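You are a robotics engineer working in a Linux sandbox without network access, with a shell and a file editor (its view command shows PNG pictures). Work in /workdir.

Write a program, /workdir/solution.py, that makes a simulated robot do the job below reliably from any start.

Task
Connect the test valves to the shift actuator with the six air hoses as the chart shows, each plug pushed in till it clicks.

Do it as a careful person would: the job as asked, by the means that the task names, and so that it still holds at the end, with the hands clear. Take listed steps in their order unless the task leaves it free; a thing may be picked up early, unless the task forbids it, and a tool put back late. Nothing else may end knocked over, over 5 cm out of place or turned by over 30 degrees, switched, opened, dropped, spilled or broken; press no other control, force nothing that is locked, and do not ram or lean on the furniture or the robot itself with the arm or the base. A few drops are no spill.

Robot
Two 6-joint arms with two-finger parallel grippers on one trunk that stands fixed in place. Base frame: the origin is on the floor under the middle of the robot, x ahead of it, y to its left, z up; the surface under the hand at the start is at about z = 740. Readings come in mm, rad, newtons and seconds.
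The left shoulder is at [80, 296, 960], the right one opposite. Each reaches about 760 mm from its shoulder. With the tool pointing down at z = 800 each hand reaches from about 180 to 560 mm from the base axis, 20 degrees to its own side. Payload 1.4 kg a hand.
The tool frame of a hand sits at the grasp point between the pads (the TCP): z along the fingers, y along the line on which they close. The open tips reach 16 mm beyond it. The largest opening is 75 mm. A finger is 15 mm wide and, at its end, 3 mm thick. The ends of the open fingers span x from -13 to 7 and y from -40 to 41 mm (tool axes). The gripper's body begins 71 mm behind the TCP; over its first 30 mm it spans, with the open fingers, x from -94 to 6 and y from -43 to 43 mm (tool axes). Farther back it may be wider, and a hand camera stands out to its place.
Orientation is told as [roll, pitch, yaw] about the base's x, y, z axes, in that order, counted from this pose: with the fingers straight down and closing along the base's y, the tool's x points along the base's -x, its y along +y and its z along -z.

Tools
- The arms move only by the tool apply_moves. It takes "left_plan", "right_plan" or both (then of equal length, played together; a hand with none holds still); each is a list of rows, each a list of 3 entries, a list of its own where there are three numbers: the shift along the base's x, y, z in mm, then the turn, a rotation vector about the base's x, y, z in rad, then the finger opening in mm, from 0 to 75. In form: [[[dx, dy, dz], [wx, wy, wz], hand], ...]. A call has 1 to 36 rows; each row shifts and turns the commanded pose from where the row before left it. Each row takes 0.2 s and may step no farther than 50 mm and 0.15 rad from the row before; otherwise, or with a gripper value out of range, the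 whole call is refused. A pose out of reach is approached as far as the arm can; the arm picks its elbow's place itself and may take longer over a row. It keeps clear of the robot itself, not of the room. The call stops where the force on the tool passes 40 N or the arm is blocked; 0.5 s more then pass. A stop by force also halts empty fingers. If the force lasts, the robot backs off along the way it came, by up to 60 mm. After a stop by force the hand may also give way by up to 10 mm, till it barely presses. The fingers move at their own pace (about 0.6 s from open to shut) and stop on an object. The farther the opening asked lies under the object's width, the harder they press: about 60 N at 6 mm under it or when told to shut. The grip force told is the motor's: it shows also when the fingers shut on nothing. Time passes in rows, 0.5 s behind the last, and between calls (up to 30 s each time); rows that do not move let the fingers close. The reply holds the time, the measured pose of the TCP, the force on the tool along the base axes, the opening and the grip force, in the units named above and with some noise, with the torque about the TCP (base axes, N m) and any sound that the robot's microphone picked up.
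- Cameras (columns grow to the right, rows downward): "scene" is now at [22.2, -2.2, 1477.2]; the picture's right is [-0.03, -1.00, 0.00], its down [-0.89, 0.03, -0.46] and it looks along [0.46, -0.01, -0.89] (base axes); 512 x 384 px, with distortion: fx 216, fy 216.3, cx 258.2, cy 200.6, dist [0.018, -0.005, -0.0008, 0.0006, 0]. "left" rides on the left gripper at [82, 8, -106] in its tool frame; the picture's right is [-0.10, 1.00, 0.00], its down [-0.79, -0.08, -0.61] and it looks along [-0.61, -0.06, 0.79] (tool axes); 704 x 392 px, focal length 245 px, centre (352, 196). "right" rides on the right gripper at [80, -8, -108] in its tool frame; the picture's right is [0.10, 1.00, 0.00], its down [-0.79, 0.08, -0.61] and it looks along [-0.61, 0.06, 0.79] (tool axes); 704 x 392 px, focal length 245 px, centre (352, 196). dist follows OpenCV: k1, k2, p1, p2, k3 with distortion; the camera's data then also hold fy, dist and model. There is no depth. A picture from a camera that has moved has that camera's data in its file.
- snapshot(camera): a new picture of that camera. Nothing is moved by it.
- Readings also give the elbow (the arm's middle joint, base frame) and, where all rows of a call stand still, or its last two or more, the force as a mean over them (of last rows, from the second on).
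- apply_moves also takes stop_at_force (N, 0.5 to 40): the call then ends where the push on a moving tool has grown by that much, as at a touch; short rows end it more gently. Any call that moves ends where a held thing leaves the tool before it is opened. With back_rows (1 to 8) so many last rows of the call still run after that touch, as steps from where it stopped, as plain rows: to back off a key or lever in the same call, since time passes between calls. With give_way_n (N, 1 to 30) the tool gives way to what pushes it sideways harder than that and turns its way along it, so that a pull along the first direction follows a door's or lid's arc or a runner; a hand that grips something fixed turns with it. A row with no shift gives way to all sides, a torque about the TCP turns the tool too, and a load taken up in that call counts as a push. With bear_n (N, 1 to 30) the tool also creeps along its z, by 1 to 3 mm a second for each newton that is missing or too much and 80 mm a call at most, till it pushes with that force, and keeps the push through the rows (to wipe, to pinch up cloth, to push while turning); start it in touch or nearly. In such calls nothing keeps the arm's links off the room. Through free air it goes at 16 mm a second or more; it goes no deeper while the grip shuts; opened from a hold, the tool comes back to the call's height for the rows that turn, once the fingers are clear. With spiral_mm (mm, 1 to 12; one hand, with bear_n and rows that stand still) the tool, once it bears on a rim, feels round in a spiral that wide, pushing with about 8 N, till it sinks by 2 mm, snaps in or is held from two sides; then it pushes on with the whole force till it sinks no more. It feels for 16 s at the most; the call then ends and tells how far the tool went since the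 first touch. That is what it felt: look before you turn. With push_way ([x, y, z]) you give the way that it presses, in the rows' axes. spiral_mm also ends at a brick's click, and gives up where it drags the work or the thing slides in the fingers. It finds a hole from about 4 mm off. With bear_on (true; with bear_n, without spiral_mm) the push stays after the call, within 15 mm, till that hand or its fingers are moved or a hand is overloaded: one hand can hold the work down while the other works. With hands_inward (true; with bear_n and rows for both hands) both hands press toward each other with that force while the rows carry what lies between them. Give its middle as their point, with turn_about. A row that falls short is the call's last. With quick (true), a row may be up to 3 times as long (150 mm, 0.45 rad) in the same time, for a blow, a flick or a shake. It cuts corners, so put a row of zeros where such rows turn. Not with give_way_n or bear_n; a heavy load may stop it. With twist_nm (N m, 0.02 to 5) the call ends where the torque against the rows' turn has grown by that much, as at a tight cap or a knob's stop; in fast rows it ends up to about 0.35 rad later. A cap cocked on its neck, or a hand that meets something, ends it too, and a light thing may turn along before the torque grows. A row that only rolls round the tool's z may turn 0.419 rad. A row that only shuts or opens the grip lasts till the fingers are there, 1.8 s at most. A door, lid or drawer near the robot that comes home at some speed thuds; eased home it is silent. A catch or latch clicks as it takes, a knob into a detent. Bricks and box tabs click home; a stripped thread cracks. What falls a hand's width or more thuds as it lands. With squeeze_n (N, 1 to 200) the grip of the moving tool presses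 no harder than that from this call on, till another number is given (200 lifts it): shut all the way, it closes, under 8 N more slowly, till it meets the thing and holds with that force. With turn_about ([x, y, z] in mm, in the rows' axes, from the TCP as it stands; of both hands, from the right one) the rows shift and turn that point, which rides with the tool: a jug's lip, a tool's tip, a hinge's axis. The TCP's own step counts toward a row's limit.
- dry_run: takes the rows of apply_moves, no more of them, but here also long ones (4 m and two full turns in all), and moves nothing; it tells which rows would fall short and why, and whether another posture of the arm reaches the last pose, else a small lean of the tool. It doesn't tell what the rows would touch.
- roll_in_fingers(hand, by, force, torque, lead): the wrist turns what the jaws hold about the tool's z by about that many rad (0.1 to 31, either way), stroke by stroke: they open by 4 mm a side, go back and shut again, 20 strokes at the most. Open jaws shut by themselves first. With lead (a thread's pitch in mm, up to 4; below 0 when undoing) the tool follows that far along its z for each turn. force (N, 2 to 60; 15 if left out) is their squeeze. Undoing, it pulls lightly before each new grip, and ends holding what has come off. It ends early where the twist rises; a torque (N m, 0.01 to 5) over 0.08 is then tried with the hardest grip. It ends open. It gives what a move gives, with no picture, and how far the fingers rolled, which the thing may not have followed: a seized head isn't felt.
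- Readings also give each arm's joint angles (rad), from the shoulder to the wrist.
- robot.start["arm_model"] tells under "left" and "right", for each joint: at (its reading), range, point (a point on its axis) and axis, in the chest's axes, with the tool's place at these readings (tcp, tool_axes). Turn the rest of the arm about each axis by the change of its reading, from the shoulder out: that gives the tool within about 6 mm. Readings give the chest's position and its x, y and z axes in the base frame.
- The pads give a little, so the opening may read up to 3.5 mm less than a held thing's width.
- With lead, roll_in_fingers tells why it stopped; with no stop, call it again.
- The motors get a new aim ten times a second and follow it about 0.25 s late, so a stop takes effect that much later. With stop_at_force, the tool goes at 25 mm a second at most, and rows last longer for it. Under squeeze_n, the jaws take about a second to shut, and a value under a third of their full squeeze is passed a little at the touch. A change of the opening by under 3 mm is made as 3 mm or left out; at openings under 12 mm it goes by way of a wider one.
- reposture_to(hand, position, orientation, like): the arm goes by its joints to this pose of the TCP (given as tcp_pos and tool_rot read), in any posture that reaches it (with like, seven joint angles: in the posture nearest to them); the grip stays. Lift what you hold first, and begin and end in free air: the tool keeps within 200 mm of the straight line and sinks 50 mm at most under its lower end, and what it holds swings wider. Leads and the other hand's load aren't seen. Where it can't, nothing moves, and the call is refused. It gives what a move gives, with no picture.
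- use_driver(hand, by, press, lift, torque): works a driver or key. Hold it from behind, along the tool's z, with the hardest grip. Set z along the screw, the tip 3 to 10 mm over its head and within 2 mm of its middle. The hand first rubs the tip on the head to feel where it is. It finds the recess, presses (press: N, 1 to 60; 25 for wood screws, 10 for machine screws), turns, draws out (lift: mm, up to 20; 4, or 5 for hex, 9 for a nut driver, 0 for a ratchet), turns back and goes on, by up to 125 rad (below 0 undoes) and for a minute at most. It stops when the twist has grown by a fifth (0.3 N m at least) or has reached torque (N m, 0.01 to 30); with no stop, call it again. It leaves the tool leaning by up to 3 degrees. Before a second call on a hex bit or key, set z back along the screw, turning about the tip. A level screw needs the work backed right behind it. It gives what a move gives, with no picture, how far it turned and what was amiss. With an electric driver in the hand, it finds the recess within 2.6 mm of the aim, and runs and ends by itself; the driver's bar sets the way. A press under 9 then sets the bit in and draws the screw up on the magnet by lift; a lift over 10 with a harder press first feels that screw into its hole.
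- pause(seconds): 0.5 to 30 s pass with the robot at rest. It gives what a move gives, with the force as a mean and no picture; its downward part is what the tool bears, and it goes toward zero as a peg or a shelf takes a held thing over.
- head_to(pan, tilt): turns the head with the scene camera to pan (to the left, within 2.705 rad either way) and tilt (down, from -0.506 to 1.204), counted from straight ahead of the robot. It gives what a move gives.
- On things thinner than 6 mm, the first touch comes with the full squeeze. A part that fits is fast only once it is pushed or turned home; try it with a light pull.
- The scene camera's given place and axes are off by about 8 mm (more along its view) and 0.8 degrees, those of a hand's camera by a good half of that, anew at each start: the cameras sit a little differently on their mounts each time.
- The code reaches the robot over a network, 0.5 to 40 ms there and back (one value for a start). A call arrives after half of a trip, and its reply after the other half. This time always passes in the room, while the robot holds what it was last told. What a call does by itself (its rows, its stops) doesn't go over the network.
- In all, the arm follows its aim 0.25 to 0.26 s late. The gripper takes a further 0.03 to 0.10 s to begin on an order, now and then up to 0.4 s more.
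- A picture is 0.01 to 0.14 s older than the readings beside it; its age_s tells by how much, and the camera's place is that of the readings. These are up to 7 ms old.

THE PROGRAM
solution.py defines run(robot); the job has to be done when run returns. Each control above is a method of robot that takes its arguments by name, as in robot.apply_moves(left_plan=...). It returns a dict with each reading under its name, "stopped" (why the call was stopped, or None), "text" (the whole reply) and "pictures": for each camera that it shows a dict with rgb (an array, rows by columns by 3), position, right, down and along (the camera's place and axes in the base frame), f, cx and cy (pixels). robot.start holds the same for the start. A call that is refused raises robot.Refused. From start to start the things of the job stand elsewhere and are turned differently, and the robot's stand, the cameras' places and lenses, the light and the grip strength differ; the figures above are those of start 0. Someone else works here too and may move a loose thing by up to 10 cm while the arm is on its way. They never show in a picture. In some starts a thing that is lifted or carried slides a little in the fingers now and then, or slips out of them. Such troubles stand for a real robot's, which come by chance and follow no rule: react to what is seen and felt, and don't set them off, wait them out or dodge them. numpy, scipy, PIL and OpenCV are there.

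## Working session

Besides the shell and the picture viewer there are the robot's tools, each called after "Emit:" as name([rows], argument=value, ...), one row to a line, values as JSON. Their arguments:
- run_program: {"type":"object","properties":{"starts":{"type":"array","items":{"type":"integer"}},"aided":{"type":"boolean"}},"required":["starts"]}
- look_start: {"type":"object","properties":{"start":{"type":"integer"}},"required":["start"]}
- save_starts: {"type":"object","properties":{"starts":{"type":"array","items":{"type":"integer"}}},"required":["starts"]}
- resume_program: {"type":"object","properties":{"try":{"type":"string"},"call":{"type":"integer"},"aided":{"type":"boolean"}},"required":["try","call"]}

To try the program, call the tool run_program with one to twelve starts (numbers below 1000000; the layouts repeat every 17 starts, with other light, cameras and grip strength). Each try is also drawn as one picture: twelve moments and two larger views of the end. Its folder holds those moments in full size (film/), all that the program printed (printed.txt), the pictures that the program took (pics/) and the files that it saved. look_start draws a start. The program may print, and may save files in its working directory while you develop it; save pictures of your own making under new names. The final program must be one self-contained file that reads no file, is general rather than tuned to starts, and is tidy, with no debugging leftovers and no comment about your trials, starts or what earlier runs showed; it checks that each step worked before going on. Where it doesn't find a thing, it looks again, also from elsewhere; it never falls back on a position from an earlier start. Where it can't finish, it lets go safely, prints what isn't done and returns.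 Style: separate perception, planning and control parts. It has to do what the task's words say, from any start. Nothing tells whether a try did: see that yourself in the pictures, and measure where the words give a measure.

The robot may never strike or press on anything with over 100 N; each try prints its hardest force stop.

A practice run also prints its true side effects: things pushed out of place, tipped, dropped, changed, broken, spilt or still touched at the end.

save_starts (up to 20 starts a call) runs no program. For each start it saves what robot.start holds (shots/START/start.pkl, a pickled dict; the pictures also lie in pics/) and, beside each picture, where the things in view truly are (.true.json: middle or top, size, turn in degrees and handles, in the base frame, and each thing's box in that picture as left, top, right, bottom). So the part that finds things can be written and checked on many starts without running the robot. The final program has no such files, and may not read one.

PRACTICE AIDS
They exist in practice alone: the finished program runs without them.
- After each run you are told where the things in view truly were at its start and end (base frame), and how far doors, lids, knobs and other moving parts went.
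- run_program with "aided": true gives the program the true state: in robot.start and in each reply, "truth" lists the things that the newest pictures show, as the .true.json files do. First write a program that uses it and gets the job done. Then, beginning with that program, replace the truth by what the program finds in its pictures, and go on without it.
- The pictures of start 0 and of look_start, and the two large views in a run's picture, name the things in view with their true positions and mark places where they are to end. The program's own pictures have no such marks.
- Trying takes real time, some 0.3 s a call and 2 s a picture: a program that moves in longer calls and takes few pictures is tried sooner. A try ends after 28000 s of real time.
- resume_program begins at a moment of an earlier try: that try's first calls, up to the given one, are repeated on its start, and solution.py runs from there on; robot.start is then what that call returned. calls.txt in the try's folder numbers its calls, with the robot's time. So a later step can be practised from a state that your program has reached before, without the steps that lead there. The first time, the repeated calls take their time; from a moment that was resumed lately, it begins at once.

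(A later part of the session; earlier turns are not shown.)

View /workdir/v/m.png

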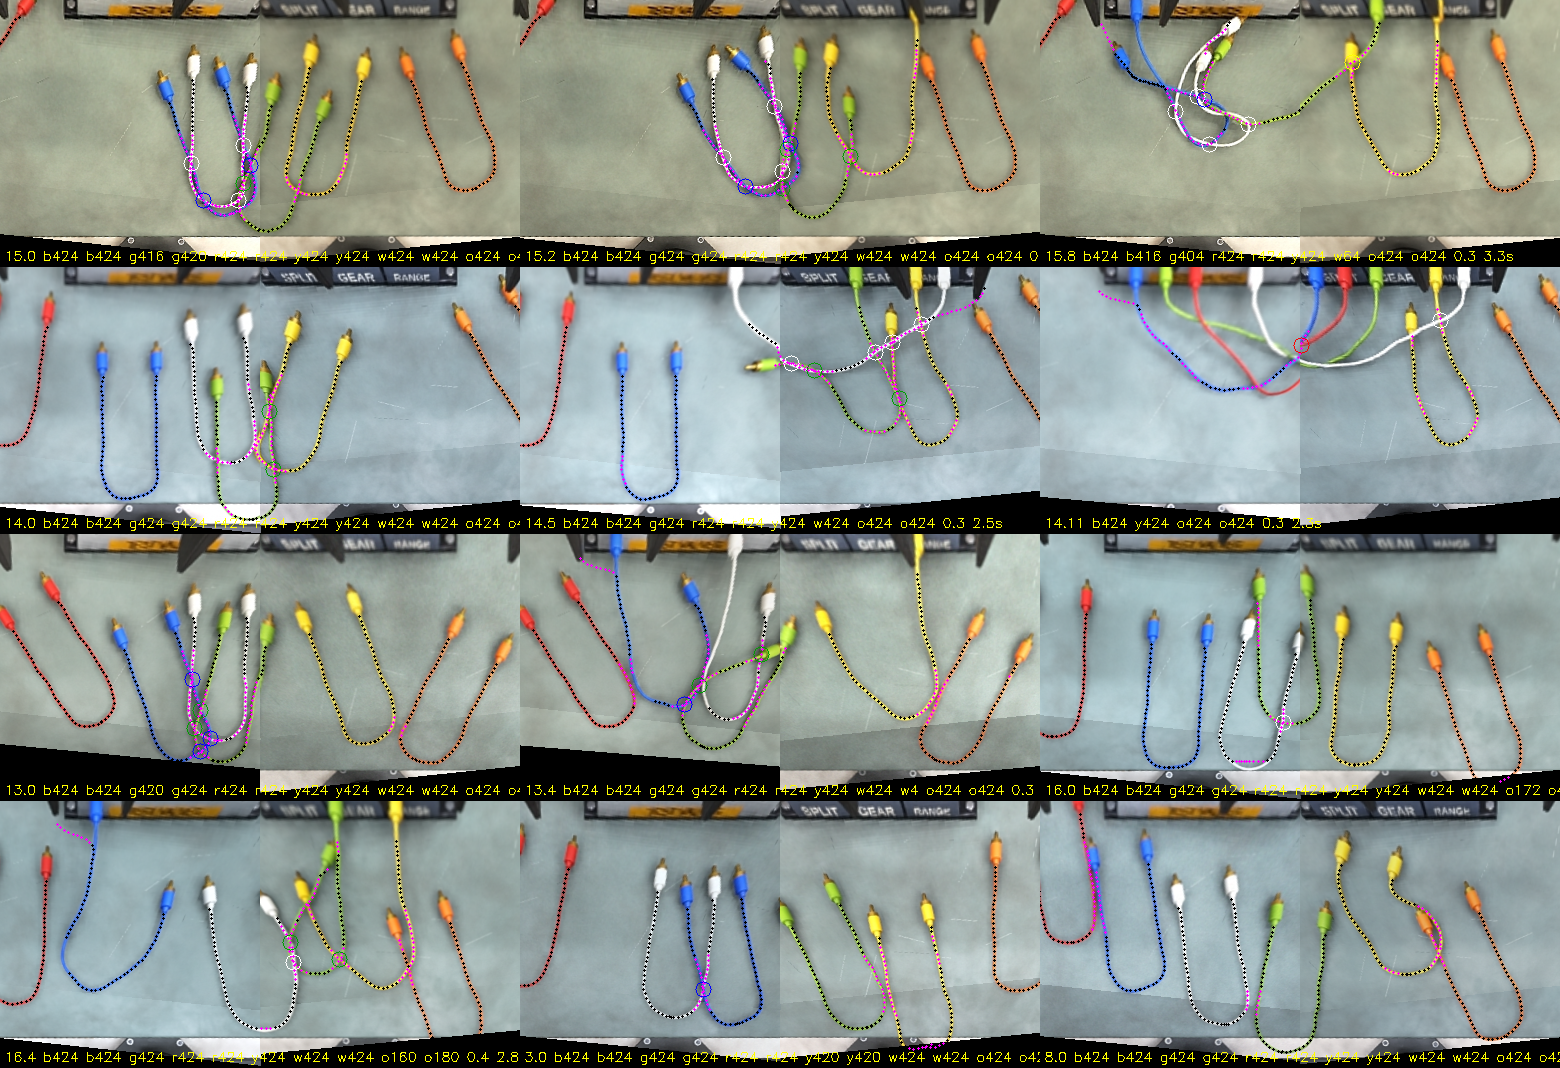

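```bash
cd /workdir && wc -l src/*.py && cat src/a_head.py src/b_face.py src/b_rig.py
```

```text
  103 src/a_head.py
  223 src/b_face.py
  107 src/b_rig.py
  288 src/c_plug.py
   71 src/c_trail.py
  313 src/d_plan.py
  238 src/e_arm.py
  231 src/f_hand.py
  172 src/g_job.py
 1746 total
"""Connects the test valves to the shift actuator with six air hoses, as the chart shows.

Lengths are in mm, angles in rad, poses are 4x4 matrices in the base frame unless named otherwise.
The rig's frame lies on the table under the socket faces, midway between the two blocks:
x points into the sockets, y to the left, z up.
"""
import math
import random
from collections import Counter
from contextlib import suppress
from dataclasses import dataclass
from functools import cache
from typing import NamedTuple

import cv2
import numpy as np
from scipy import ndimage
from scipy.optimize import linear_sum_assignment
from scipy.spatial.transform import Rotation

# ======================================================================================
# Geometry
# ======================================================================================

HANDS = ("left", "right")
SIDE = {"left": 1, "right": -1}
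TOOL_DOWN = np.diag([-1.0, 1.0, -1.0])
TABLE_Z = 740.0

VALVES = {1: 250.0, 2: 210.0, 3: 170.0, 4: 130.0, 5: 90.0, 6: 50.0}
PORTS = {"SPLIT A": -51.0, "SPLIT B": -89.0, "GEAR A": -131.0, "GEAR B": -169.0,
         "RANGE A": -211.0, "RANGE B": -249.0}
SOCKET_Z = 40.0
RIG_HALF_WIDTH = 292.0
TABLE_EDGE = -322.0


def unit(v):
    return np.asarray(v, float) / np.linalg.norm(v)


def turn(rotvec):
    return cv2.Rodrigues(np.asarray(rotvec, float))[0]


def rotvec_of(matrix):
    return Rotation.from_matrix(matrix).as_rotvec()


def pose(axes=np.eye(3), point=(0, 0, 0)):
    result = np.eye(4)
    result[:3, :3], result[:3, 3] = axes, point
    return result


def inverse(frame):
    return pose(frame[:3, :3].T, -frame[:3, :3].T @ frame[:3, 3])


def carry(frame, points):
    return np.asarray(points, float) @ frame[:3, :3].T + frame[:3, 3]


def nudged(frame, step):
    """The frame shifted by step[:3] and turned about its own origin by step[3:], in its parent's axes."""
    return pose(turn(step[3:]) @ frame[:3, :3], frame[:3, 3] + step[:3])


def step_between(start, end):
    return np.r_[end[:3, 3] - start[:3, 3], rotvec_of(end[:3, :3] @ start[:3, :3].T)]


def shifted(frame, x=0.0, y=0.0, z=0.0):
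    return pose(frame[:3, :3], frame[:3, 3] + [x, y, z])


def tool_at(point, pitch, yaw=0.0):
    """A tool pose with the fingers raised forward from straight down by `pitch`."""
    return pose(turn([0, 0, yaw]) @ turn([0, -pitch, 0]) @ TOOL_DOWN, point)


def grid(xs, ys, z):
    """Points in a level plane, a row for each y."""
    return np.stack(np.broadcast_arrays(*np.meshgrid(xs, ys), z), -1).astype(float)


def robust_fit(misfit, start, spread, outlier, centre=None, rounds=6):
    """Gauss-Newton fit. misfit(x) is in standard deviations and counts less beyond `outlier`;
    x is drawn toward `centre` within `spread`. Returns x and the information matrix of the data."""
    x = np.array(start, float)
    spread = np.asarray(spread, float)
    centre = x.copy() if centre is None else centre
    for _ in range(rounds):
        error = misfit(x)
        slopes = np.array([(misfit(x + d) - error) / d.sum() for d in np.diag(spread * 1e-3)]).T
        weighted = slopes.T / (1 + (error / outlier) ** 2)
        information = weighted @ slopes
        change = np.linalg.solve(information + np.diag(spread ** -2), weighted @ error + (x - centre) / spread ** 2)
        x -= change
        if np.max(np.abs(change / spread)) < 1e-3:
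            break
    return x, information


# ======================================================================================
# Perception
# ======================================================================================

class Picture:
    """A camera picture with the pose of its camera (x right, y down, z along the view)."""

    def __init__(self, data):
        self.rgb = np.ascontiguousarray(data["rgb"][..., :3])
        self.gray = cv2.cvtColor(self.rgb, cv2.COLOR_RGB2GRAY).astype(np.float32)
        self.focal = np.array([data["f"], data.get("fy", data["f"])])
        self.centre = np.array([data["cx"], data["cy"]]) - 0.5
        self.radial = np.array(data.get("dist", (0, 0)), float)[:2]
        axes = np.array([data["right"], data["down"], data["along"]], float).T
        self.camera = pose(Rotation.from_matrix(axes).as_matrix(), data["position"])

    def pixels(self, points, camera=None):
        """Where points show; those behind the camera land far outside the picture."""
        local = carry(inverse(self.camera if camera is None else camera), points)
        flat = local[..., :2] / np.maximum(local[..., 2:], 1e-3)
        if self.radial.any():
            square = np.minimum((flat ** 2).sum(-1, keepdims=True), 3.0)
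            flat = flat * (1 + self.radial[0] * square + self.radial[1] * square ** 2)
        return flat * self.focal + self.centre

    def rays(self, pixels):
        """Directions of view in the camera's axes, for a lens without distortion."""
        flat = (np.asarray(pixels, float) - self.centre) / self.focal
        return np.concatenate([flat, np.ones_like(flat[..., :1])], -1)

    def holds(self, pixels, margin=0):
        height, width = self.gray.shape
        return ((pixels > margin) & (pixels < [width - 1 - margin, height - 1 - margin])).all(-1)


def sample(image, pixels, outside=0.0):
    at = np.clip(pixels, -1e4, 1e4).astype(np.float32)
    return cv2.remap(image, at[..., 0], at[..., 1], cv2.INTER_LINEAR, borderValue=(outside,) * 4)


def hsv_of(rgb):
    """Hue in degrees from -60 (purple) on, saturation and value."""
    hue, saturation, value = cv2.split(cv2.cvtColor(np.float32(rgb) / 255, cv2.COLOR_RGB2HSV))
    return (hue + 60) % 360 - 60, saturation, value


def lettering(text, width, height, stroke):
    """The text as an ink map that just fills width by height pixels."""
    sheet = np.zeros((200, 120 * len(text) + 100), np.uint8)
    cv2.putText(sheet, text, (30, 150), cv2.FONT_HERSHEY_SIMPLEX, 4, 255, stroke, cv2.LINE_AA)
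    x, y, w, h = cv2.boundingRect(sheet)
    return cv2.resize(sheet[y:y + h, x:x + w], (width, height), interpolation=cv2.INTER_AREA) / np.float32(255)


def peak_offset(before, at, after):
    return 0.5 * (before - after) / min(before - 2 * at + after, -1e-9)


@dataclass
class FaceFix:
    """A camera's pose in the rig's frame, as found from the socket faces."""
    camera: np.ndarray
    information: np.ndarray
    marks: int
    score: float


class FaceTracker:
    """Finds a hand camera's pose from the holes and the lettering on the two socket faces."""

    SCALE, LEFT, TOP = 2.0, 320.0, 92.0
    WORDS = (("TEST", 203.2, 162.3, 13.0, 24.7), ("VALVES", 157.6, 96.8, 13.0, 24.7),
             ("SPLIT", -44.3, -95.6, 12.6, 25.8), ("GEAR", -124.2, -175.7, 12.6, 25.8),
             ("RANGE", -204.6, -255.4, 14.0, 24.4))

    def __init__(self):
        self.sockets = [*VALVES.values(), *PORTS.values()]
        self.drawing = cv2.GaussianBlur(self._draw(), (0, 0), 1.0)
        self.marks = [(y, SOCKET_Z, 7, 7) for y in self.sockets] + [(y, 60.5, 7, 8.5) for y in self.sockets]
        self.marks += [(y, 19, 11, 7) for y in (193, 172, 148, 128, 107, -57, -83, -137, -163, -217, -243)]

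    def _draw(self):
        fine = 4 * self.SCALE
        sheet = np.full((int(110 * fine), int(640 * fine)), 110, np.float32)

        def box(left, right, low, high):
            return sheet[round((self.TOP - high) * fine):round((self.TOP - low) * fine),
                         round((self.LEFT - left) * fine):round((self.LEFT - right) * fine)]

        def write(text, area, tone, stroke):
            area += (tone - area) * lettering(text, *area.shape[::-1], stroke)

        box(292, -292, 4, 11)[:] = box(-33, -267, 11, 70)[:] = 25
        box(274, 26, 11, 70)[:] = 150
        for middle in (-70, -150, -230):
            box(middle + 37, middle - 37, 11, 70)[:] = 80
        for y, name in zip(self.sockets, "123456ABABAB"):
            cv2.circle(sheet, (round((self.LEFT - y) * fine), round((self.TOP - SOCKET_Z) * fine)),
                       round(3.4 * fine), 25, -1)
            half = 3.0 if name == "1" else 4.2
            write(name, box(y + half, y - half, 52.4, 68.0), 30 if y > 0 else 200, 26)
        for text, *area in self.WORDS:
            write(text, box(*area), 40 if area[0] > 0 else 190, 18)
        return cv2.resize(sheet, None, fx=0.25, fy=0.25, interpolation=cv2.INTER_AREA)

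    def _to_picture(self, picture, camera, scale, border=0):
        """Homography from the pixels of a flat view of the faces to those of the picture."""
        lens = np.diag([*picture.focal, 1.0])
        lens[:2, 2] = picture.centre
        plane = np.array([[0, 0, 0], [-1 / scale, 0, self.LEFT + border - 0.5 / scale],
                          [0, -1 / scale, self.TOP + border - 0.5 / scale]])
        plane[:, 2] -= camera[:3, 3]
        return lens @ camera[:3, :3].T @ plane

    def _flat_view(self, picture, camera, scale, border=0):
        size = (int((640 + 2 * border) * scale), int((110 + 2 * border) * scale))
        return cv2.warpPerspective(picture.gray, self._to_picture(picture, camera, scale, border), size,
                                   flags=cv2.INTER_LINEAR | cv2.WARP_INVERSE_MAP, borderValue=-1e4)

    def _in_sight(self, camera, y):
        sight = np.array([0, y, SOCKET_Z]) - camera[:3, 3]
        return sight[0] > 0.3 * np.linalg.norm(sight) and sight @ camera[:3, 2] > 30

    def _guesses(self, picture, camera, reach, count):
        """Poses that each bring one socket's whole column onto a likely match, with that socket's y."""
        view = self._flat_view(picture, camera, 1.0, reach)
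        view[view < 0] = 100
        drawing = cv2.resize(self.drawing, None, fx=1 / self.SCALE, fy=1 / self.SCALE, interpolation=cv2.INTER_AREA)
        found = []
        for y in filter(lambda y: self._in_sight(camera, y), self.sockets):
            column, row = int(self.LEFT - y - 16), int(self.TOP - 68)
            scores = cv2.matchTemplate(view[row:row + 56 + 2 * reach, column:column + 32 + 2 * reach],
                                       drawing[row:row + 56, column:column + 32], cv2.TM_CCOEFF_NORMED)
            for _ in range(2):
                _, score, _, (u, v) = cv2.minMaxLoc(scores)
                cv2.circle(scores, (u, v), 12, -1, -1)
                wanted = np.array([0, y, SOCKET_Z]) - camera[:3, 3]
                seen = wanted - [0, u - reach, v - reach]
                found.append((score, y, nudged(camera, np.r_[0, 0, 0, np.cross(unit(seen), unit(wanted))])))
        return [(guess, y) for _, y, guess in sorted(found, key=lambda f: -f[0])[:count]]

    def _match(self, picture, camera, search, near, within):
        """The marks that show within `search` mm of their places: points, pixels and scores."""
        view = self._flat_view(picture, camera, self.SCALE)
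        to_picture = self._to_picture(picture, camera, self.SCALE)
        pad = int(search * self.SCALE)
        points, pixels, scores = [], [], []
        for y, z, half_width, half_height in self.marks:
            u0, u1, v0, v1 = (round(c * self.SCALE) for c in (self.LEFT - y - half_width, self.LEFT - y + half_width,
                                                              self.TOP - z - half_height, self.TOP - z + half_height))
            window = view[v0 - pad:v1 + pad, u0 - pad:u1 + pad]
            if abs(y - near) > within or not self._in_sight(camera, y) or window.min() < 0:
                continue
            match = cv2.matchTemplate(window, self.drawing[v0:v1, u0:u1], cv2.TM_CCOEFF_NORMED)
            _, score, _, (u, v) = cv2.minMaxLoc(match)
            if score > 0.6 and 0 < u < 2 * pad and 0 < v < 2 * pad:
                spot = to_picture @ [(u0 + u1 - 1) / 2 + u - pad + peak_offset(*match[v, u - 1:u + 2]),
                                     (v0 + v1 - 1) / 2 + v - pad + peak_offset(*match[v - 1:v + 2, u]), 1]
                points.append((0, y, z))
                pixels.append(spot[:2] / spot[2])
                scores.append(score)
        return np.array(points, float), np.array(pixels), np.array(scores)

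    def _grow(self, picture, expected, spread, camera, near):
        """Fits the pose to the marks round one socket, then to more and more of them."""
        for search, within in ((5, 50), (5, 100), (4, 200), (3, 700), (2, 700)):
            points, pixels, scores = self._match(picture, camera, search, near, within)
            if len(points) < 2:
                continue
            noise = (0.15 + 1.2 * (1 - scores))[:, None] * (search / 2)
            step, information = robust_fit(
                lambda s: ((picture.pixels(points, nudged(expected, s)) - pixels) / noise).ravel(),
                step_between(expected, camera), spread, 2.0, centre=np.zeros(6))
            camera = nudged(expected, step)
        if len(points) < 5:
            return None
        good = np.linalg.norm(picture.pixels(points, camera) - pixels, axis=1) < 1.0
        return FaceFix(camera, information, int(good.sum()), float((scores[good] ** 3).sum()))

    def locate(self, picture, expected, settled):
        """The camera's pose in the rig's frame or None; `settled` tells that `expected` is good to a few mm."""
        spread = np.repeat([4.0, 0.015] if settled else [12.0, 0.06], 3)
        guesses = self._guesses(picture, expected, *((12, 3) if settled else (50, 8)))
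        fixes = [self._grow(picture, expected, spread, guess, y) for guess, y in guesses]
        best = max(filter(None, fixes), key=lambda fix: fix.score, default=None)
        return best if best and best.marks >= (8 if settled else 14) else None


FINGER_END = np.array([10.0, 38.5, 14.5])


def nominal_mount(hand):
    """The hand camera's pose in the tool frame, as built."""
    place = np.array([80.0, 8.0 * SIDE[hand], -108.0])
    along, right = unit(-place), unit([-0.1 * SIDE[hand], 1, 0])
    return pose(np.array([right, np.cross(along, right), along]).T, place)


def find_mount(hand, pictures):
    """The hand camera's pose in the tool frame, from the wide open fingers, which stay dark in all pictures."""
    zoom, top, left = 4, 105, 235
    brightest = np.max([picture.gray for picture in pictures], 0)[top:top + 115, left:left + 234]
    brightest = cv2.resize(brightest, None, fx=zoom, fy=zoom, interpolation=cv2.INTER_CUBIC)
    dark = np.percentile(brightest, 4)
    blobs, _ = ndimage.label(brightest < dark + 0.4 * (np.median(brightest[:30 * zoom]) - dark))
    ends = []
    for roots in np.array_split(blobs[-1], 2):
        if not roots.any():
            return None
        rows, columns = np.nonzero(blobs == np.bincount(roots[roots > 0]).argmax())
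        end = rows < rows.min() + 2.5 * zoom
        ends.append((np.array([columns[end].mean(), rows[end].mean()]) + 0.5) / zoom - 0.5 + [left, top])
    mount, points = nominal_mount(hand), FINGER_END * [[1, -1, 1], [1, 1, 1]]

    def misfit(shift):
        return (pictures[0].pixels(points, nudged(mount, np.r_[shift, 0, 0, 0])) - ends).ravel()

    shift, _ = robust_fit(misfit, np.zeros(3), [20] * 3, 100)
    if np.abs(misfit(shift)).max() > 2.5 or np.linalg.norm(shift) > 25:
        return None
    return nudged(mount, np.r_[shift, 0, 0, 0])



def rig_pattern():
    """Points on the two blocks and round them, and how bright each is."""
    spots = [(x, y, 6, 35) for x in (12, 35, 58) for y in (17, -17)]
    spots += [(x, y, 70, 50) for x in (16, 50) for y in (-110, -190)]
    for y in VALVES.values():
        spots += [(47, y, 80, 40), (68, y, 80, 40), (57, y - 20, 70, 100), (0, y - 20, 45, 150), (0, y, 28, 140)]
    for y in PORTS.values():
        spots += [(0, y, 45, 70), (0, y, 28, 70), (50, y, 62, 110)]
    for y in (*VALVES.values(), *PORTS.values()):
        spots += [(8, y, 70, 190), (25, y, 70, 180), (-5, y, 4, 60), (-25, y, 0, 110)]
    return np.array(spots, float)[:, :3], np.array(spots, float)[:, 3]


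def find_rig(picture):
    """The rig's rough pose from a scene picture, or None."""
    points, tones = rig_pattern()
    gray, tones = cv2.GaussianBlur(picture.gray, (0, 0), 0.8), unit(tones - tones.mean())
    x, y, yaw = 550.0, 0.0, 0.0
    for step, count in ((9.0, 25), (2.0, 5)):
        steps = step * np.arange(-count, count + 1)
        places = grid(x + steps, y + steps, TABLE_Z).reshape(-1, 3)
        found = []
        for angle in yaw + steps[abs(steps) < 120] / RIG_HALF_WIDTH:
            seen = sample(gray, picture.pixels(places[:, None] + points @ turn([0, 0, angle]).T))
            scores = seen @ tones / (seen.std(1) + 5) / np.sqrt(len(tones))
            found.append((scores.max(), *places[scores.argmax(), :2], angle))
        score, x, y, yaw = max(found)
    note("rig", float(score), float(x), float(y), float(yaw))  #dev
    return pose(turn([0, 0, yaw]), (x, y, TABLE_Z)) if score > 0.7 else None


# The chart is read in a flat view: each row is ROW high, and its three columns span these pixels.
ROW, NUMBERS, BAR, NAMES = 40, (15, 85), (100, 300), (308, 440)
BY_HUE = ("red", "orange", "yellow", "green", "blue")


def coloured_bars(rgb):
    """The bars that stand on white paper in an upright picture, from the top down: their corners and hues."""
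    hue, saturation, value = hsv_of(rgb)
    paper, bars = (saturation < 0.25) & (value > 0.45), []
    for low, high, lettering_gap in ((-25, 12, 25), (12, 150, 3), (190, 260, 25)):
        vivid = (saturation > 0.35) & (value > 0.3) & (hue > low) & (hue <= high)
        blobs, _ = ndimage.label(ndimage.binary_closing(vivid, np.ones((1, lettering_gap))))
        for number in np.flatnonzero(np.bincount(blobs.ravel())[1:] > 300) + 1:
            blob = blobs == number
            spots = np.argwhere(blob)[:, ::-1].astype(np.float32)
            size = cv2.minAreaRect(spots)[1]
            rim = ndimage.binary_dilation(blob, iterations=3) & ~ndimage.binary_dilation(blob, iterations=2)
            if 3 < max(size) / min(size) < 14 and paper[rim].mean() > 0.8:
                corners = [spots[(spots @ way).argmax()] for way in ((-1, -1), (1, -1), (1, 1), (-1, 1))]
                bars.append((np.array(corners), hue[blob & vivid].mean()))
    middle = np.median([corners[:, 0].mean() for corners, _ in bars] or 0)
    return sorted((bar for bar in bars if bar[0][0, 0] < middle < bar[0][1, 0]), key=lambda bar: bar[0][:, 1].mean())


def likeness(cell, texts):
    """How much the dark print in a cell looks like each of the texts. A last letter counts as much as a word."""
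    ink = np.clip((np.percentile(cell, 80) - cell) / max(np.ptp(cell), 1.0) - 0.15, 0, 1)
    x, y, width, height = cv2.boundingRect(ndimage.binary_opening(ink > 0.2, np.ones((6, 1))).astype(np.uint8))
    words = [text.split() for text in texts]
    spans = [(x, width)] if len(words[0]) == 1 else [(x, width - 18), (x + width - 13, 13)]
    if min(spans[0][1], height) < 4:
        return np.zeros(len(texts))

    def match(word, left, wide):
        letters = cv2.GaussianBlur(np.pad(lettering(word, wide, height, 26), 1), (0, 0), 1.2)
        return cv2.matchTemplate(np.pad(ink, 3)[y:y + height + 6, left:left + wide + 6], letters, cv2.TM_CCOEFF_NORMED).max()

    return np.array([np.mean([match(word, *span) for word, span in zip(text, spans)]) for text in words])


def read_column(flat, left, right, texts):
    """Which of the texts stands in each row, each of them once, and how well that matches."""
    scores = np.array([likeness(row[4:-4, left:right], texts) for row in np.split(flat, len(texts))])
    LOG.append(("column", scores))  #dev
    rows, choice = linear_sum_assignment(scores, maximize=True)
    return [texts[index] for index in choice], scores[rows, choice].min()


def read_chart(picture):
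    """For each colour the y of its valve and of its port, or None if the chart doesn't show whole."""
    upright = np.s_[::-1, ::-1] if picture.camera[2, 1] > 0 else np.s_[:]
    bars, readings = coloured_bars(picture.rgb[upright]), [(0.0, None)]
    if len(bars) != len(BY_HUE):
        return None
    colours = [BY_HUE[rank] for rank in np.argsort(np.argsort([hue for _, hue in bars]))]
    gray, seen = np.ascontiguousarray(picture.gray[upright]), np.concatenate([corners for corners, _ in bars])
    for white in range(len(VALVES)):
        corners = np.float32([(BAR[side], (row + part) * ROW) for row in range(len(VALVES)) if row != white
                              for side, part in ((0, 0.17), (1, 0.17), (1, 0.83), (0, 0.83))])
        mapping, _ = cv2.findHomography(seen, corners)
        flat = cv2.warpPerspective(gray, mapping, (NAMES[1], len(VALVES) * ROW), flags=cv2.INTER_CUBIC, borderValue=-1e3)
        misfit = (cv2.perspectiveTransform(seen[None], mapping)[0] - corners)[:, 1].std()
        note("white", white, float(misfit), float(flat[:, NUMBERS[0]:].min()))  #dev
        if misfit > 0.16 * ROW or flat[:, NUMBERS[0]:].min() < -200:
            continue
        valves, valves_match = read_column(flat, *NUMBERS, [str(number) for number in VALVES])
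        ports, ports_match = read_column(flat, *NAMES, list(PORTS))
        rows = zip(colours[:white] + ["white"] + colours[white:], valves, ports)
        readings.append((min(valves_match, ports_match),
                         {colour: (VALVES[int(valve)], PORTS[port]) for colour, valve, port in rows}))
        LOG.append(("flat", readings[-1][0], flat))  #dev
    match, chart = max(readings, key=lambda reading: reading[0])
    note("chart", float(match), chart)  #dev
    return chart if match > 0.4 else None
```

```bash
cd /workdir && cat src/c_plug.py src/c_trail.py
```

```text
# A plug's frame lies in the middle of its coloured body, with x toward the tip.
NOTHING, BRASS, PAINT = range(3)
PLUG_TIP, PLUG_RADIUS, STEM = 31.0, 8.0, 14.0
SEATED_X = STEM - PLUG_TIP
PLUG_PARTS = np.array([(17, 30, 2.5, BRASS), (11, 17, 7.8, BRASS), (-10.3, 11, 7.8, PAINT),
                       (-18, -10.3, 3.8, PAINT), (-45, -18, 2, PAINT)])


def plug_stuff(eye, points):
    """What of a plug is seen from `eye` toward the points, all in the plug's frame."""
    rays = (points - eye)[:, None]
    back, front, radius, stuff = PLUG_PARTS.T
    square = (rays[..., 1:] ** 2).sum(-1)
    nearest = -(rays[..., 1:] @ eye[1:]) / square
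    depth = nearest ** 2 - (eye[1:] @ eye[1:] - radius ** 2) / square
    half = np.sqrt(np.maximum(depth, 0))
    ends = (np.array([back, front])[:, None] - eye[0]) / (rays[..., 0] + 1e-9)
    enter, leave = np.maximum(nearest - half, ends.min(0)), np.minimum(nearest + half, ends.max(0))
    enter[enter >= leave] = np.inf
    return np.where(np.isfinite(enter.min(1)), stuff[enter.argmin(1)], NOTHING).astype(int)


PLUG_SIDES = np.array([(x, 2.5) for x in range(19, 29, 2)] + [(x, 7.9) for x in range(-9, 17, 2)]
                      + [(-14, 3.7), (-16, 3.7)])
PLUG_RIMS = np.array([(17, 8.0), (11, 8.0), (-10.4, 7.7)])
CLOSE_RIMS = np.array([(x, 7.9, side * angle) for side in (-1, 1) for x, arc in (
    (16.5, (0.45, 1.0, 4)), (10.3, (0.1, 1.25, 7)), (-9.9, (1.3, 2.6, 8))) for angle in np.linspace(*arc)])
PLUG_TOP = grid(np.arange(-9, 9), np.arange(-5, 6), 6)
PLUG_FLANKS = grid(np.arange(-18, 14), [-14, -12, 12, 14], 4)
PLUG_AROUND = grid(np.arange(-50, 55), np.arange(-24, 25), 0)


def on_cylinders(eye, x, radius, angle, lengthwise=False):
    """Points on a plug's edges, `angle` round from the side that faces the eye, and directions across them."""
    sine, cosine = np.sin(angle + np.arctan2(eye[1], eye[2])), np.cos(angle + np.arctan2(eye[1], eye[2]))
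    points = np.stack([x, radius * sine, radius * cosine], 1)
    along = np.where(np.reshape(lengthwise, (-1, 1)), [1, 0, 0], np.stack([0 * x, cosine, -sine], 1))
    normals = np.cross(along, points - eye)
    return points, normals / np.linalg.norm(normals, axis=1, keepdims=True)


def plug_outline(eye):
    """Points on the edges that show from `eye`, their outward directions, and the stuff inside and outside."""
    away = max(np.hypot(eye[1], eye[2]), 9.0)
    edges = [(x, radius, angle, 0) for x, radius in PLUG_RIMS for angle in np.linspace(-np.pi, np.pi, 33)[1:]]
    edges += [(x, radius, side * np.arccos(radius / away), 1) for x, radius in PLUG_SIDES for side in (-1, 1)]
    x, radius, angle, lengthwise = np.array(edges).T
    points, normals = on_cylinders(eye, x, radius, angle, lengthwise)
    inner, close, outer, beyond = (plug_stuff(eye, points + k * normals) for k in (-1.2, -0.4, 0.4, 1.2))
    keep = (close != outer) & (close == inner) & (outer == beyond) & ~((x == 17) & (np.abs(angle) < 0.3))
    normals[inner < outer] *= -1
    return points[keep], normals[keep], np.maximum(inner, outer)[keep], np.minimum(inner, outer)[keep]


def strongest_edges(steps, slopes, weights=1.0):
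    """For each row of slopes, taken between the steps, where the steepest one lies and how steep it is."""
    best = (slopes * weights)[:, 1:-1].argmax(1) + 1
    around = np.take_along_axis(slopes, best[:, None] + [-1, 0, 1], 1)
    return steps[best + 1] + 0.5 * np.clip([peak_offset(*three) for three in around], -1, 1), np.maximum(around[:, 1], 0)


COLOURS = ("blue", "green", "red", "yellow", "white", "orange")
# Mixes of red, green and blue in which each stuff is brighter than what lies round it, also in the shade.
TINTS = {"blue": (-1, 0, 1), "green": (-0.5, 1, -0.5), "red": (1, -1, 0), "yellow": (0, 1, -1),
         "white": (0, 0, 1), "orange": (1, -1, 0), "brass": (1, 0, -1)}


def colour_maps(rgb):
    """For each colour and for brass, how much each pixel looks like it. Brass is duller than yellow and orange,
    and the actuator is duller than blue."""
    hue, saturation, value = hsv_of(rgb)
    pale = saturation < 0.25
    usual = float(np.median(np.r_[value[:len(value) // 2][pale[:len(value) // 2]], 1.0]))
    bare = (pale & (np.abs(value - usual) < 0.25 * usual)).astype(np.float32)
    table = (cv2.blur(bare * value, (71, 71)) + 0.05 * usual) / (cv2.blur(bare, (71, 71)) + 0.05)
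    bright = (value - table) / np.clip(1.02 - table, 0.02, 0.35 * table + 0.02)
    vivid = np.clip((saturation - 0.25) / 0.25, 0, 1) * np.clip((value - 0.1) / 0.1, 0, 1)
    glare = np.clip((value - 0.93) / 0.05, 0, 1)
    shine = np.clip(bright - 0.5, glare, 1)
    bleached = glare * np.clip((140 - rgb[..., 1] + rgb[..., 2]) / 20, 0, 1)
    bands = {"red": (-15, 11), "orange": (14, 32 + 8 * shine + 22 * bleached), "brass": (32 + 8 * shine, 46 - 4 * shine),
             "yellow": (46 - 4 * shine, 64), "green": (66, 100), "blue": (200, 240)}
    maps = {name: vivid * np.clip(np.minimum(hue - low, high - hue) / 3 + 0.5, 0, 1)
            for name, (low, high) in bands.items()}
    maps["blue"] *= np.clip((saturation - 0.35) / 0.35, 0, 1)
    return dict(maps, white=(1 - vivid) * np.clip(bright, 0, 1))


def behind_blocks(eye, points):
    """Whether the blocks stand on these points or between them and the eye."""
    bounds = (np.array([[-3, -275, -1], [140, 275, 86]]) - eye) / (points[..., None, :] - eye + 1e-9)
    return bounds.min(-2).max(-1) < np.minimum(bounds.max(-2).min(-1), 1)


TABLE_GRID = grid(np.arange(-350, 150, 3), np.arange(-600, 600, 3), PLUG_RADIUS)


class Trail(NamedTuple):
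    """The visible course of a hose from one plug on, a point for each mm. `loads` tells at which of them a hose
    of which colour lies on it, and `free` at which it lies bare with room for the fingers."""
    points: np.ndarray
    loads: list
    free: np.ndarray


@dataclass(eq=False)
class Sighting:
    """A plug that stands in `socket`, or else lies on the table, perhaps under a hose of the colour `cover`.
    Without a score it is hidden, and only supposed to lie where its hose is last seen."""
    colour: str
    plug: np.ndarray
    score: float
    cover: str | None = None
    socket: float | None = None
    trail: Trail | None = None


class PlugSight:
    """Finds plugs in one picture. `camera` is the camera's pose in the frame that the plugs are given in."""

    def __init__(self, picture, camera):
        self.picture, self.camera = picture, camera
        self.rgb = picture.rgb.astype(np.float32)
        self.maps = colour_maps(self.rgb)

    def _outline(self, plug):
        """The outline's points, pixels, outward pixel steps for one mm, and the stuff inside and outside."""
        camera = inverse(plug) @ self.camera
        points, normals, inner, outer = plug_outline(camera[:3, 3])
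        pixels = self.picture.pixels(points, camera)
        return points, pixels, self.picture.pixels(points + normals, camera) - pixels, inner, outer

    def _contrast(self, colour, inside, outside, inner, outer):
        """How well the colours at these pixels, a row for each point of the outline, match the plug's."""
        paint, brass = (sample(self.maps[name], inside) - sample(self.maps[name], outside) for name in (colour, "brass"))
        return np.where((inner == BRASS)[:, None], brass, np.where((outer == BRASS)[:, None], (paint - brass) / 2, paint))

    def slide(self, colour, plug, reach):
        """The best match of the outline within `reach` mm across the view: its score and the plug's pose."""
        _, pixels, out, inner, outer = self._outline(plug)
        depth = carry(inverse(self.camera), plug[:3, 3])[2]
        if depth < 40:
            return -1.0, plug
        steps = np.arange(-reach, reach + 0.1, 1.5 if reach > 3 else 1.0)
        shifts = np.stack(np.meshgrid(steps, steps), -1).reshape(-1, 2)
        spots = pixels[:, None] + shifts * self.picture.focal / depth
        scores = self._contrast(colour, spots - 1.8 * out[:, None], spots + 1.8 * out[:, None], inner, outer).mean(0)
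        return scores.max(), nudged(plug, np.r_[self.camera[:3, :2] @ shifts[scores.argmax()], 0, 0, 0])

    def _drawn_to(self, edges, across, noise, points, plug, expected, spread):
        """The pose that brings the points onto the edges. `spread` bounds its step from `expected`, in its axes."""
        def misfit(step):
            moved = self.picture.pixels(points, inverse(expected @ nudged(np.eye(4), step)) @ self.camera)
            return ((moved - edges) * across).sum(1) / noise

        step, _ = robust_fit(misfit, step_between(np.eye(4), inverse(expected) @ plug), spread, 1.5, np.zeros(6), 4)
        return expected @ nudged(np.eye(4), step)

    def on_table(self, colour, plug):
        """The score and pose of a plug that lies on the table about where `plug` shows."""
        eye = self.camera[:3, 3]
        ray = plug[:3, 3] - eye
        plug = level = lying_at(eye + ray * (PLUG_RADIUS - eye[2]) / min(ray[2], -1.0), heading_of(plug))
        for search in (3.0, 2.0, 1.5):
            points, pixels, out, inner, outer = self._outline(plug)
            across = out / np.linalg.norm(out, axis=1, keepdims=True)
            steps = np.arange(-search - 1, search + 1.1, 0.5)
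            spots = pixels[:, None] + steps[:, None] * across[:, None]
            shades = sample(self.rgb, spots)
            fitting = self._contrast(colour, spots - 1.5 * across[:, None], spots + 1.5 * across[:, None], inner, outer)
            offsets, slopes = strongest_edges(steps, np.linalg.norm(shades[:, 2:] - shades[:, :-2], axis=-1),
                                              0.3 + np.maximum(fitting[:, 1:-1], 0))
            plug = self._drawn_to(pixels + offsets[:, None] * across, across, (0.25 + 6 / (slopes + 0.1)) * search / 1.5,
                                  points, plug, level, [8, 8, 0.7, 0.001, 0.01, 0.3])
        return self.slide(colour, plug, 0)[0], plug

    def _rims(self, plug):
        """The points, pixels and outward directions of the rims that show from close behind."""
        camera = inverse(plug) @ self.camera
        points, normals = on_cylinders(camera[:3, 3], *CLOSE_RIMS.T)
        normals *= np.sign((normals * points)[:, 1:].sum(1, keepdims=True))
        pixels = self.picture.pixels(points, camera)
        out = self.picture.pixels(points + normals, camera) - pixels
        return points, pixels, out / np.linalg.norm(out, axis=1, keepdims=True)

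    def close_up(self, colour, expected, reach, free=False):
        """The score and pose of a plug between the fingers, within `reach` pixels of where it is expected.
        The view from behind tells its tilt and its place along its axis only roughly; unless `free`, they are kept."""
        brass, paint = (np.maximum(self.rgb @ np.float32(TINTS[name]), 0) for name in ("brass", colour))
        shifts = grid(*(np.arange(-r, r + 1) for r in reach), 0).reshape(-1, 3)[:, :2]

        def tint(spots):
            return np.where(CLOSE_RIMS[:, :1] > 15, sample(brass, spots), sample(paint, spots))

        def best_shift(tilted):
            _, pixels, out = self._rims(tilted)
            inside, outside = (tint((pixels + k * out)[:, None] + shifts) for k in (-1.5, 1.5))
            scores = np.clip((inside - outside) / (inside + outside + 20) / 0.4, -1, 1).mean(0)
            merits = scores + 0.5 * free * np.clip((inside - outside) / 150, -1, 1).mean(0)
            return merits.max(), scores[merits.argmax()], shifts[merits.argmax()], tilted

        tilts = np.arange(-0.32, 0.33, 0.08) if free else [0]
        _, score, shift, expected = max((best_shift(expected @ pose(turn([0, tilt, 0]))) for tilt in tilts),
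                                        key=lambda found: found[0])
        shift = shift / self.picture.focal * carry(inverse(self.camera), expected[:3, 3])[2]
        plug = nudged(expected, np.r_[self.camera[:3, :2] @ shift, 0, 0, 0])
        spread = [10, 4, 4, 0.001, 0.1, 0.02] if free else [0.1, 4, 4, 0.001, 0.005, 0.02]
        for search in (2.5, 2.0, 1.5)[1 - free:]:
            points, pixels, out = self._rims(plug)
            steps = np.arange(-search - 1, search + 1.1, 0.5)
            tints = tint(pixels[:, None] + steps[:, None] * out[:, None])
            offsets, slopes = strongest_edges(steps, tints[:, :-2] - tints[:, 2:])
            plug = self._drawn_to(pixels + offsets[:, None] * out, out, 0.25 + 3 / (slopes + 0.1),
                                  points, plug, expected, spread)
        return score, plug

    def _shown(self, colour, plug, points):
        """How much of a colour shows at these points of a plug's frame."""
        return sample(self.maps[colour], self.picture.pixels(carry(plug, points), self.camera))

    def cover(self, colour, plug):
        """The colour of another hose that shows both on this plug and beside it, or None."""
        share, other = max((min(self._shown(other, plug, PLUG_TOP).mean(), 2 * self._shown(other, plug, PLUG_FLANKS).mean()),
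                            other) for other in COLOURS if other != colour)
        return other if share > 0.05 else None

    def clutter(self, colour, plug):
        """Which points of PLUG_AROUND are hidden by other hoses that reach beyond the plug, or by the blocks."""
        own, beside = self._shown(colour, plug, PLUG_AROUND), np.abs(PLUG_AROUND[..., 1]) > 10
        hoses = [cv2.blur(self._shown(other, plug, PLUG_AROUND) - own, (3, 3)) > 0.55 for other in COLOURS]
        blocks = behind_blocks(self.camera[:3, 3], carry(plug, PLUG_AROUND))
        return np.any([blocks, *(hose for hose in hoses if (hose & beside).sum() > 25)], 0)

    def in_socket(self, colour, socket):
        """The plug of this colour that stands in the socket, or None."""
        plugs = [shifted(seated_at(socket), x=-out) for out in range(-1, 12)]
        scores = [self.slide(colour, plug, 0)[0] for plug in plugs]
        plug = plugs[np.argmax(ndimage.gaussian_filter1d(scores, 1.0, mode="nearest"))]
        score = self.slide(colour, plug, 1)[0]
        return Sighting(colour, plug, score, socket=socket) if score > 0.35 else None

    def find_lying(self, colour, near=None):
        """The plugs of this colour that show whole on the table, or on the part of it near a point."""
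        blobs = cv2.blur(sample(self.maps[colour], self.picture.pixels(TABLE_GRID, self.camera)), (5, 5))
        blobs[behind_blocks(self.camera[:3, 3], TABLE_GRID)] = 0
        if near is not None:
            blobs[np.linalg.norm(TABLE_GRID - near, axis=-1) > 130] = 0
        found = []
        for _ in range(8):
            _, strength, _, (u, v) = cv2.minMaxLoc(blobs)
            if strength < 0.42:
                break
            cv2.circle(blobs, (u, v), 6, 0, -1)
            trials = [self.slide(colour, lying_at(TABLE_GRID[v, u], heading), 7.5)
                      for heading in np.linspace(-np.pi, np.pi, 24, endpoint=False)]
            score, plug = max(trials, key=lambda trial: trial[0])
            if score > 0.25:
                score, plug = self.on_table(colour, plug)
                if score > 0.35 and self.picture.holds(self._outline(plug)[1]).all():
                    found.append(Sighting(colour, plug, score, self.cover(colour, plug)))
        return distinct(found)


def lying_at(point, heading):
    return pose(turn([0, 0, heading]), [point[0], point[1], PLUG_RADIUS])


def seated_at(socket, roll=0.0):
    return pose(turn([roll, 0, 0]), [SEATED_X, socket, SOCKET_Z])


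def heading_of(plug):
    return np.arctan2(plug[1, 0], plug[0, 0])


def apart(one, other):
    return np.linalg.norm(one[:3, 3] - other[:3, 3])


def distinct(sightings):
    """The best sighting of each plug, the clearest first."""
    kept = []
    for sighting in sorted(sightings, key=lambda sighting: -sighting.score):
        if all(apart(sighting.plug, other.plug) > (20 if sighting.colour == other.colour else 12) for other in kept):
            kept.append(sighting)
    return kept


class Overview:
    """The table as seen from above, put together from the pictures of both hands. Points are complex numbers."""

    CELL, CORNER, STRIDE = 1.5, -380 - 540j, 4
    POINTS = grid(np.arange(CORNER.real, 120, CELL), np.arange(CORNER.imag, 540, CELL), 3)
    BENDS = np.linspace(-0.45, 0.45, 7)

    def __init__(self, sights):
        self.maps = {colour: np.zeros(self.POINTS.shape[:2], np.float32) for colour in COLOURS}
        for sight in sights:
            eye, pixels = sight.camera[:3, 3], sight.picture.pixels(self.POINTS, sight.camera)
            shown = sight.picture.holds(pixels) & (self.POINTS[..., 1] * eye[1] >= 0) & ~behind_blocks(eye, self.POINTS)
            for colour in COLOURS:
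                self.maps[colour][shown] = sample(sight.maps[colour], pixels)[shown]
        self.maps["white"][self.POINTS[..., 0] < TABLE_EDGE + 12] = 0

    def _at(self, image, points):
        cells = (np.atleast_2d(points) - self.CORNER) / self.CELL
        return sample(image, np.stack([cells.real, cells.imag], -1)).reshape(np.shape(points))

    def _lines(self, colour):
        """The map of a colour without its broad patches."""
        disc = cv2.getStructuringElement(cv2.MORPH_ELLIPSE, (9, 9))
        return cv2.GaussianBlur(cv2.morphologyEx(self.maps[colour], cv2.MORPH_TOPHAT, disc), (0, 0), 0.7)

    def _follow(self, colour, start, headings=np.linspace(-np.pi, np.pi, 24)):
        """The smooth path from a point that keeps best to the lines of a colour and never meets itself."""
        lines, paths, merits = self._lines(colour), np.full((len(headings), 1), start), np.zeros(len(headings))
        best = 0.0, paths[0]
        for _ in range(420 // self.STRIDE):
            turned = headings[:, None] + self.BENDS
            points = paths[:, -1:] + self.STRIDE * np.exp(1j * turned)
            gains = (merits[:, None] + self._at(lines, points) - 0.15 - 2.5 * self.BENDS ** 2).ravel()
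            order, points, turned = np.argsort(-gains), points.ravel(), turned.ravel()
            cells = np.c_[points.real / 2.5, points.imag / 2.5, turned / 0.3][order].round() @ [1e6, 1e3, 1]
            kept = order[np.sort(np.unique(cells, return_index=True)[1])[:300]]
            paths, headings = np.c_[paths[kept // len(self.BENDS)], points[kept]], turned[kept]
            merits = gains[kept] - (np.abs(paths[:, :-4] - paths[:, -1:]) < 5).any(1)
            best = max(best, (merits.max(), paths[merits.argmax()]), key=lambda found: found[0])
        return best[1]

    def _surveyed(self, colour, path):
        points = np.interp(np.arange(0, len(path), 1 / self.STRIDE), range(len(path)), path)
        own, others = self._at(self.maps[colour], points), [other for other in COLOURS if other != colour]
        loads = []
        for other in others:
            above = np.maximum(self._at(self.maps[other], points) - own - 0.2, 0) * (own < 0.4)
            spans = ndimage.find_objects(ndimage.label(ndimage.maximum_filter1d(above, 9))[0])
            loads += [((span.start + span.stop) / 2, other) for span, in spans if above[span].sum() > 1]
        foreign = np.max([self.maps[other] for other in others], 0) - cv2.dilate(self.maps[colour], np.ones((3, 3)))
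        room = np.float32(ndimage.distance_transform_edt(foreign < 0.4)) * self.CELL
        free = (self._at(room, points) > 18) & (ndimage.uniform_filter1d(own, 15) > 0.3)
        return Trail(np.c_[points.real, points.imag], loads, free)

    def trail(self, sighting):
        tail, backward = carry(sighting.plug, [-18, 0, 0]), heading_of(sighting.plug) + np.pi + self.BENDS
        return self._surveyed(sighting.colour, self._follow(sighting.colour, complex(*tail[:2]), backward))

    def hidden_plug(self, colour, mates):
        """The plug at that end of a hose which is farther from its plugs that show, or None if the hose doesn't."""
        lines = self._lines(colour)
        seed = complex(*cv2.minMaxLoc(lines * cv2.blur(lines, (21, 21)))[3]) * self.CELL + self.CORNER
        path = self._follow(colour, self._follow(colour, seed)[-1])
        if len(path) < 15:
            return None
        path = max(path, path[::-1], key=lambda way: sum(abs(way[0] - complex(*mate[:2, 3])) for mate in mates))
        heading = np.angle(path[0] - path[3])
        middle = path[0] + 15 * np.exp(1j * heading)
        return Sighting(colour, lying_at((middle.real, middle.imag), heading), 0.0, trail=self._surveyed(colour, path))
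```

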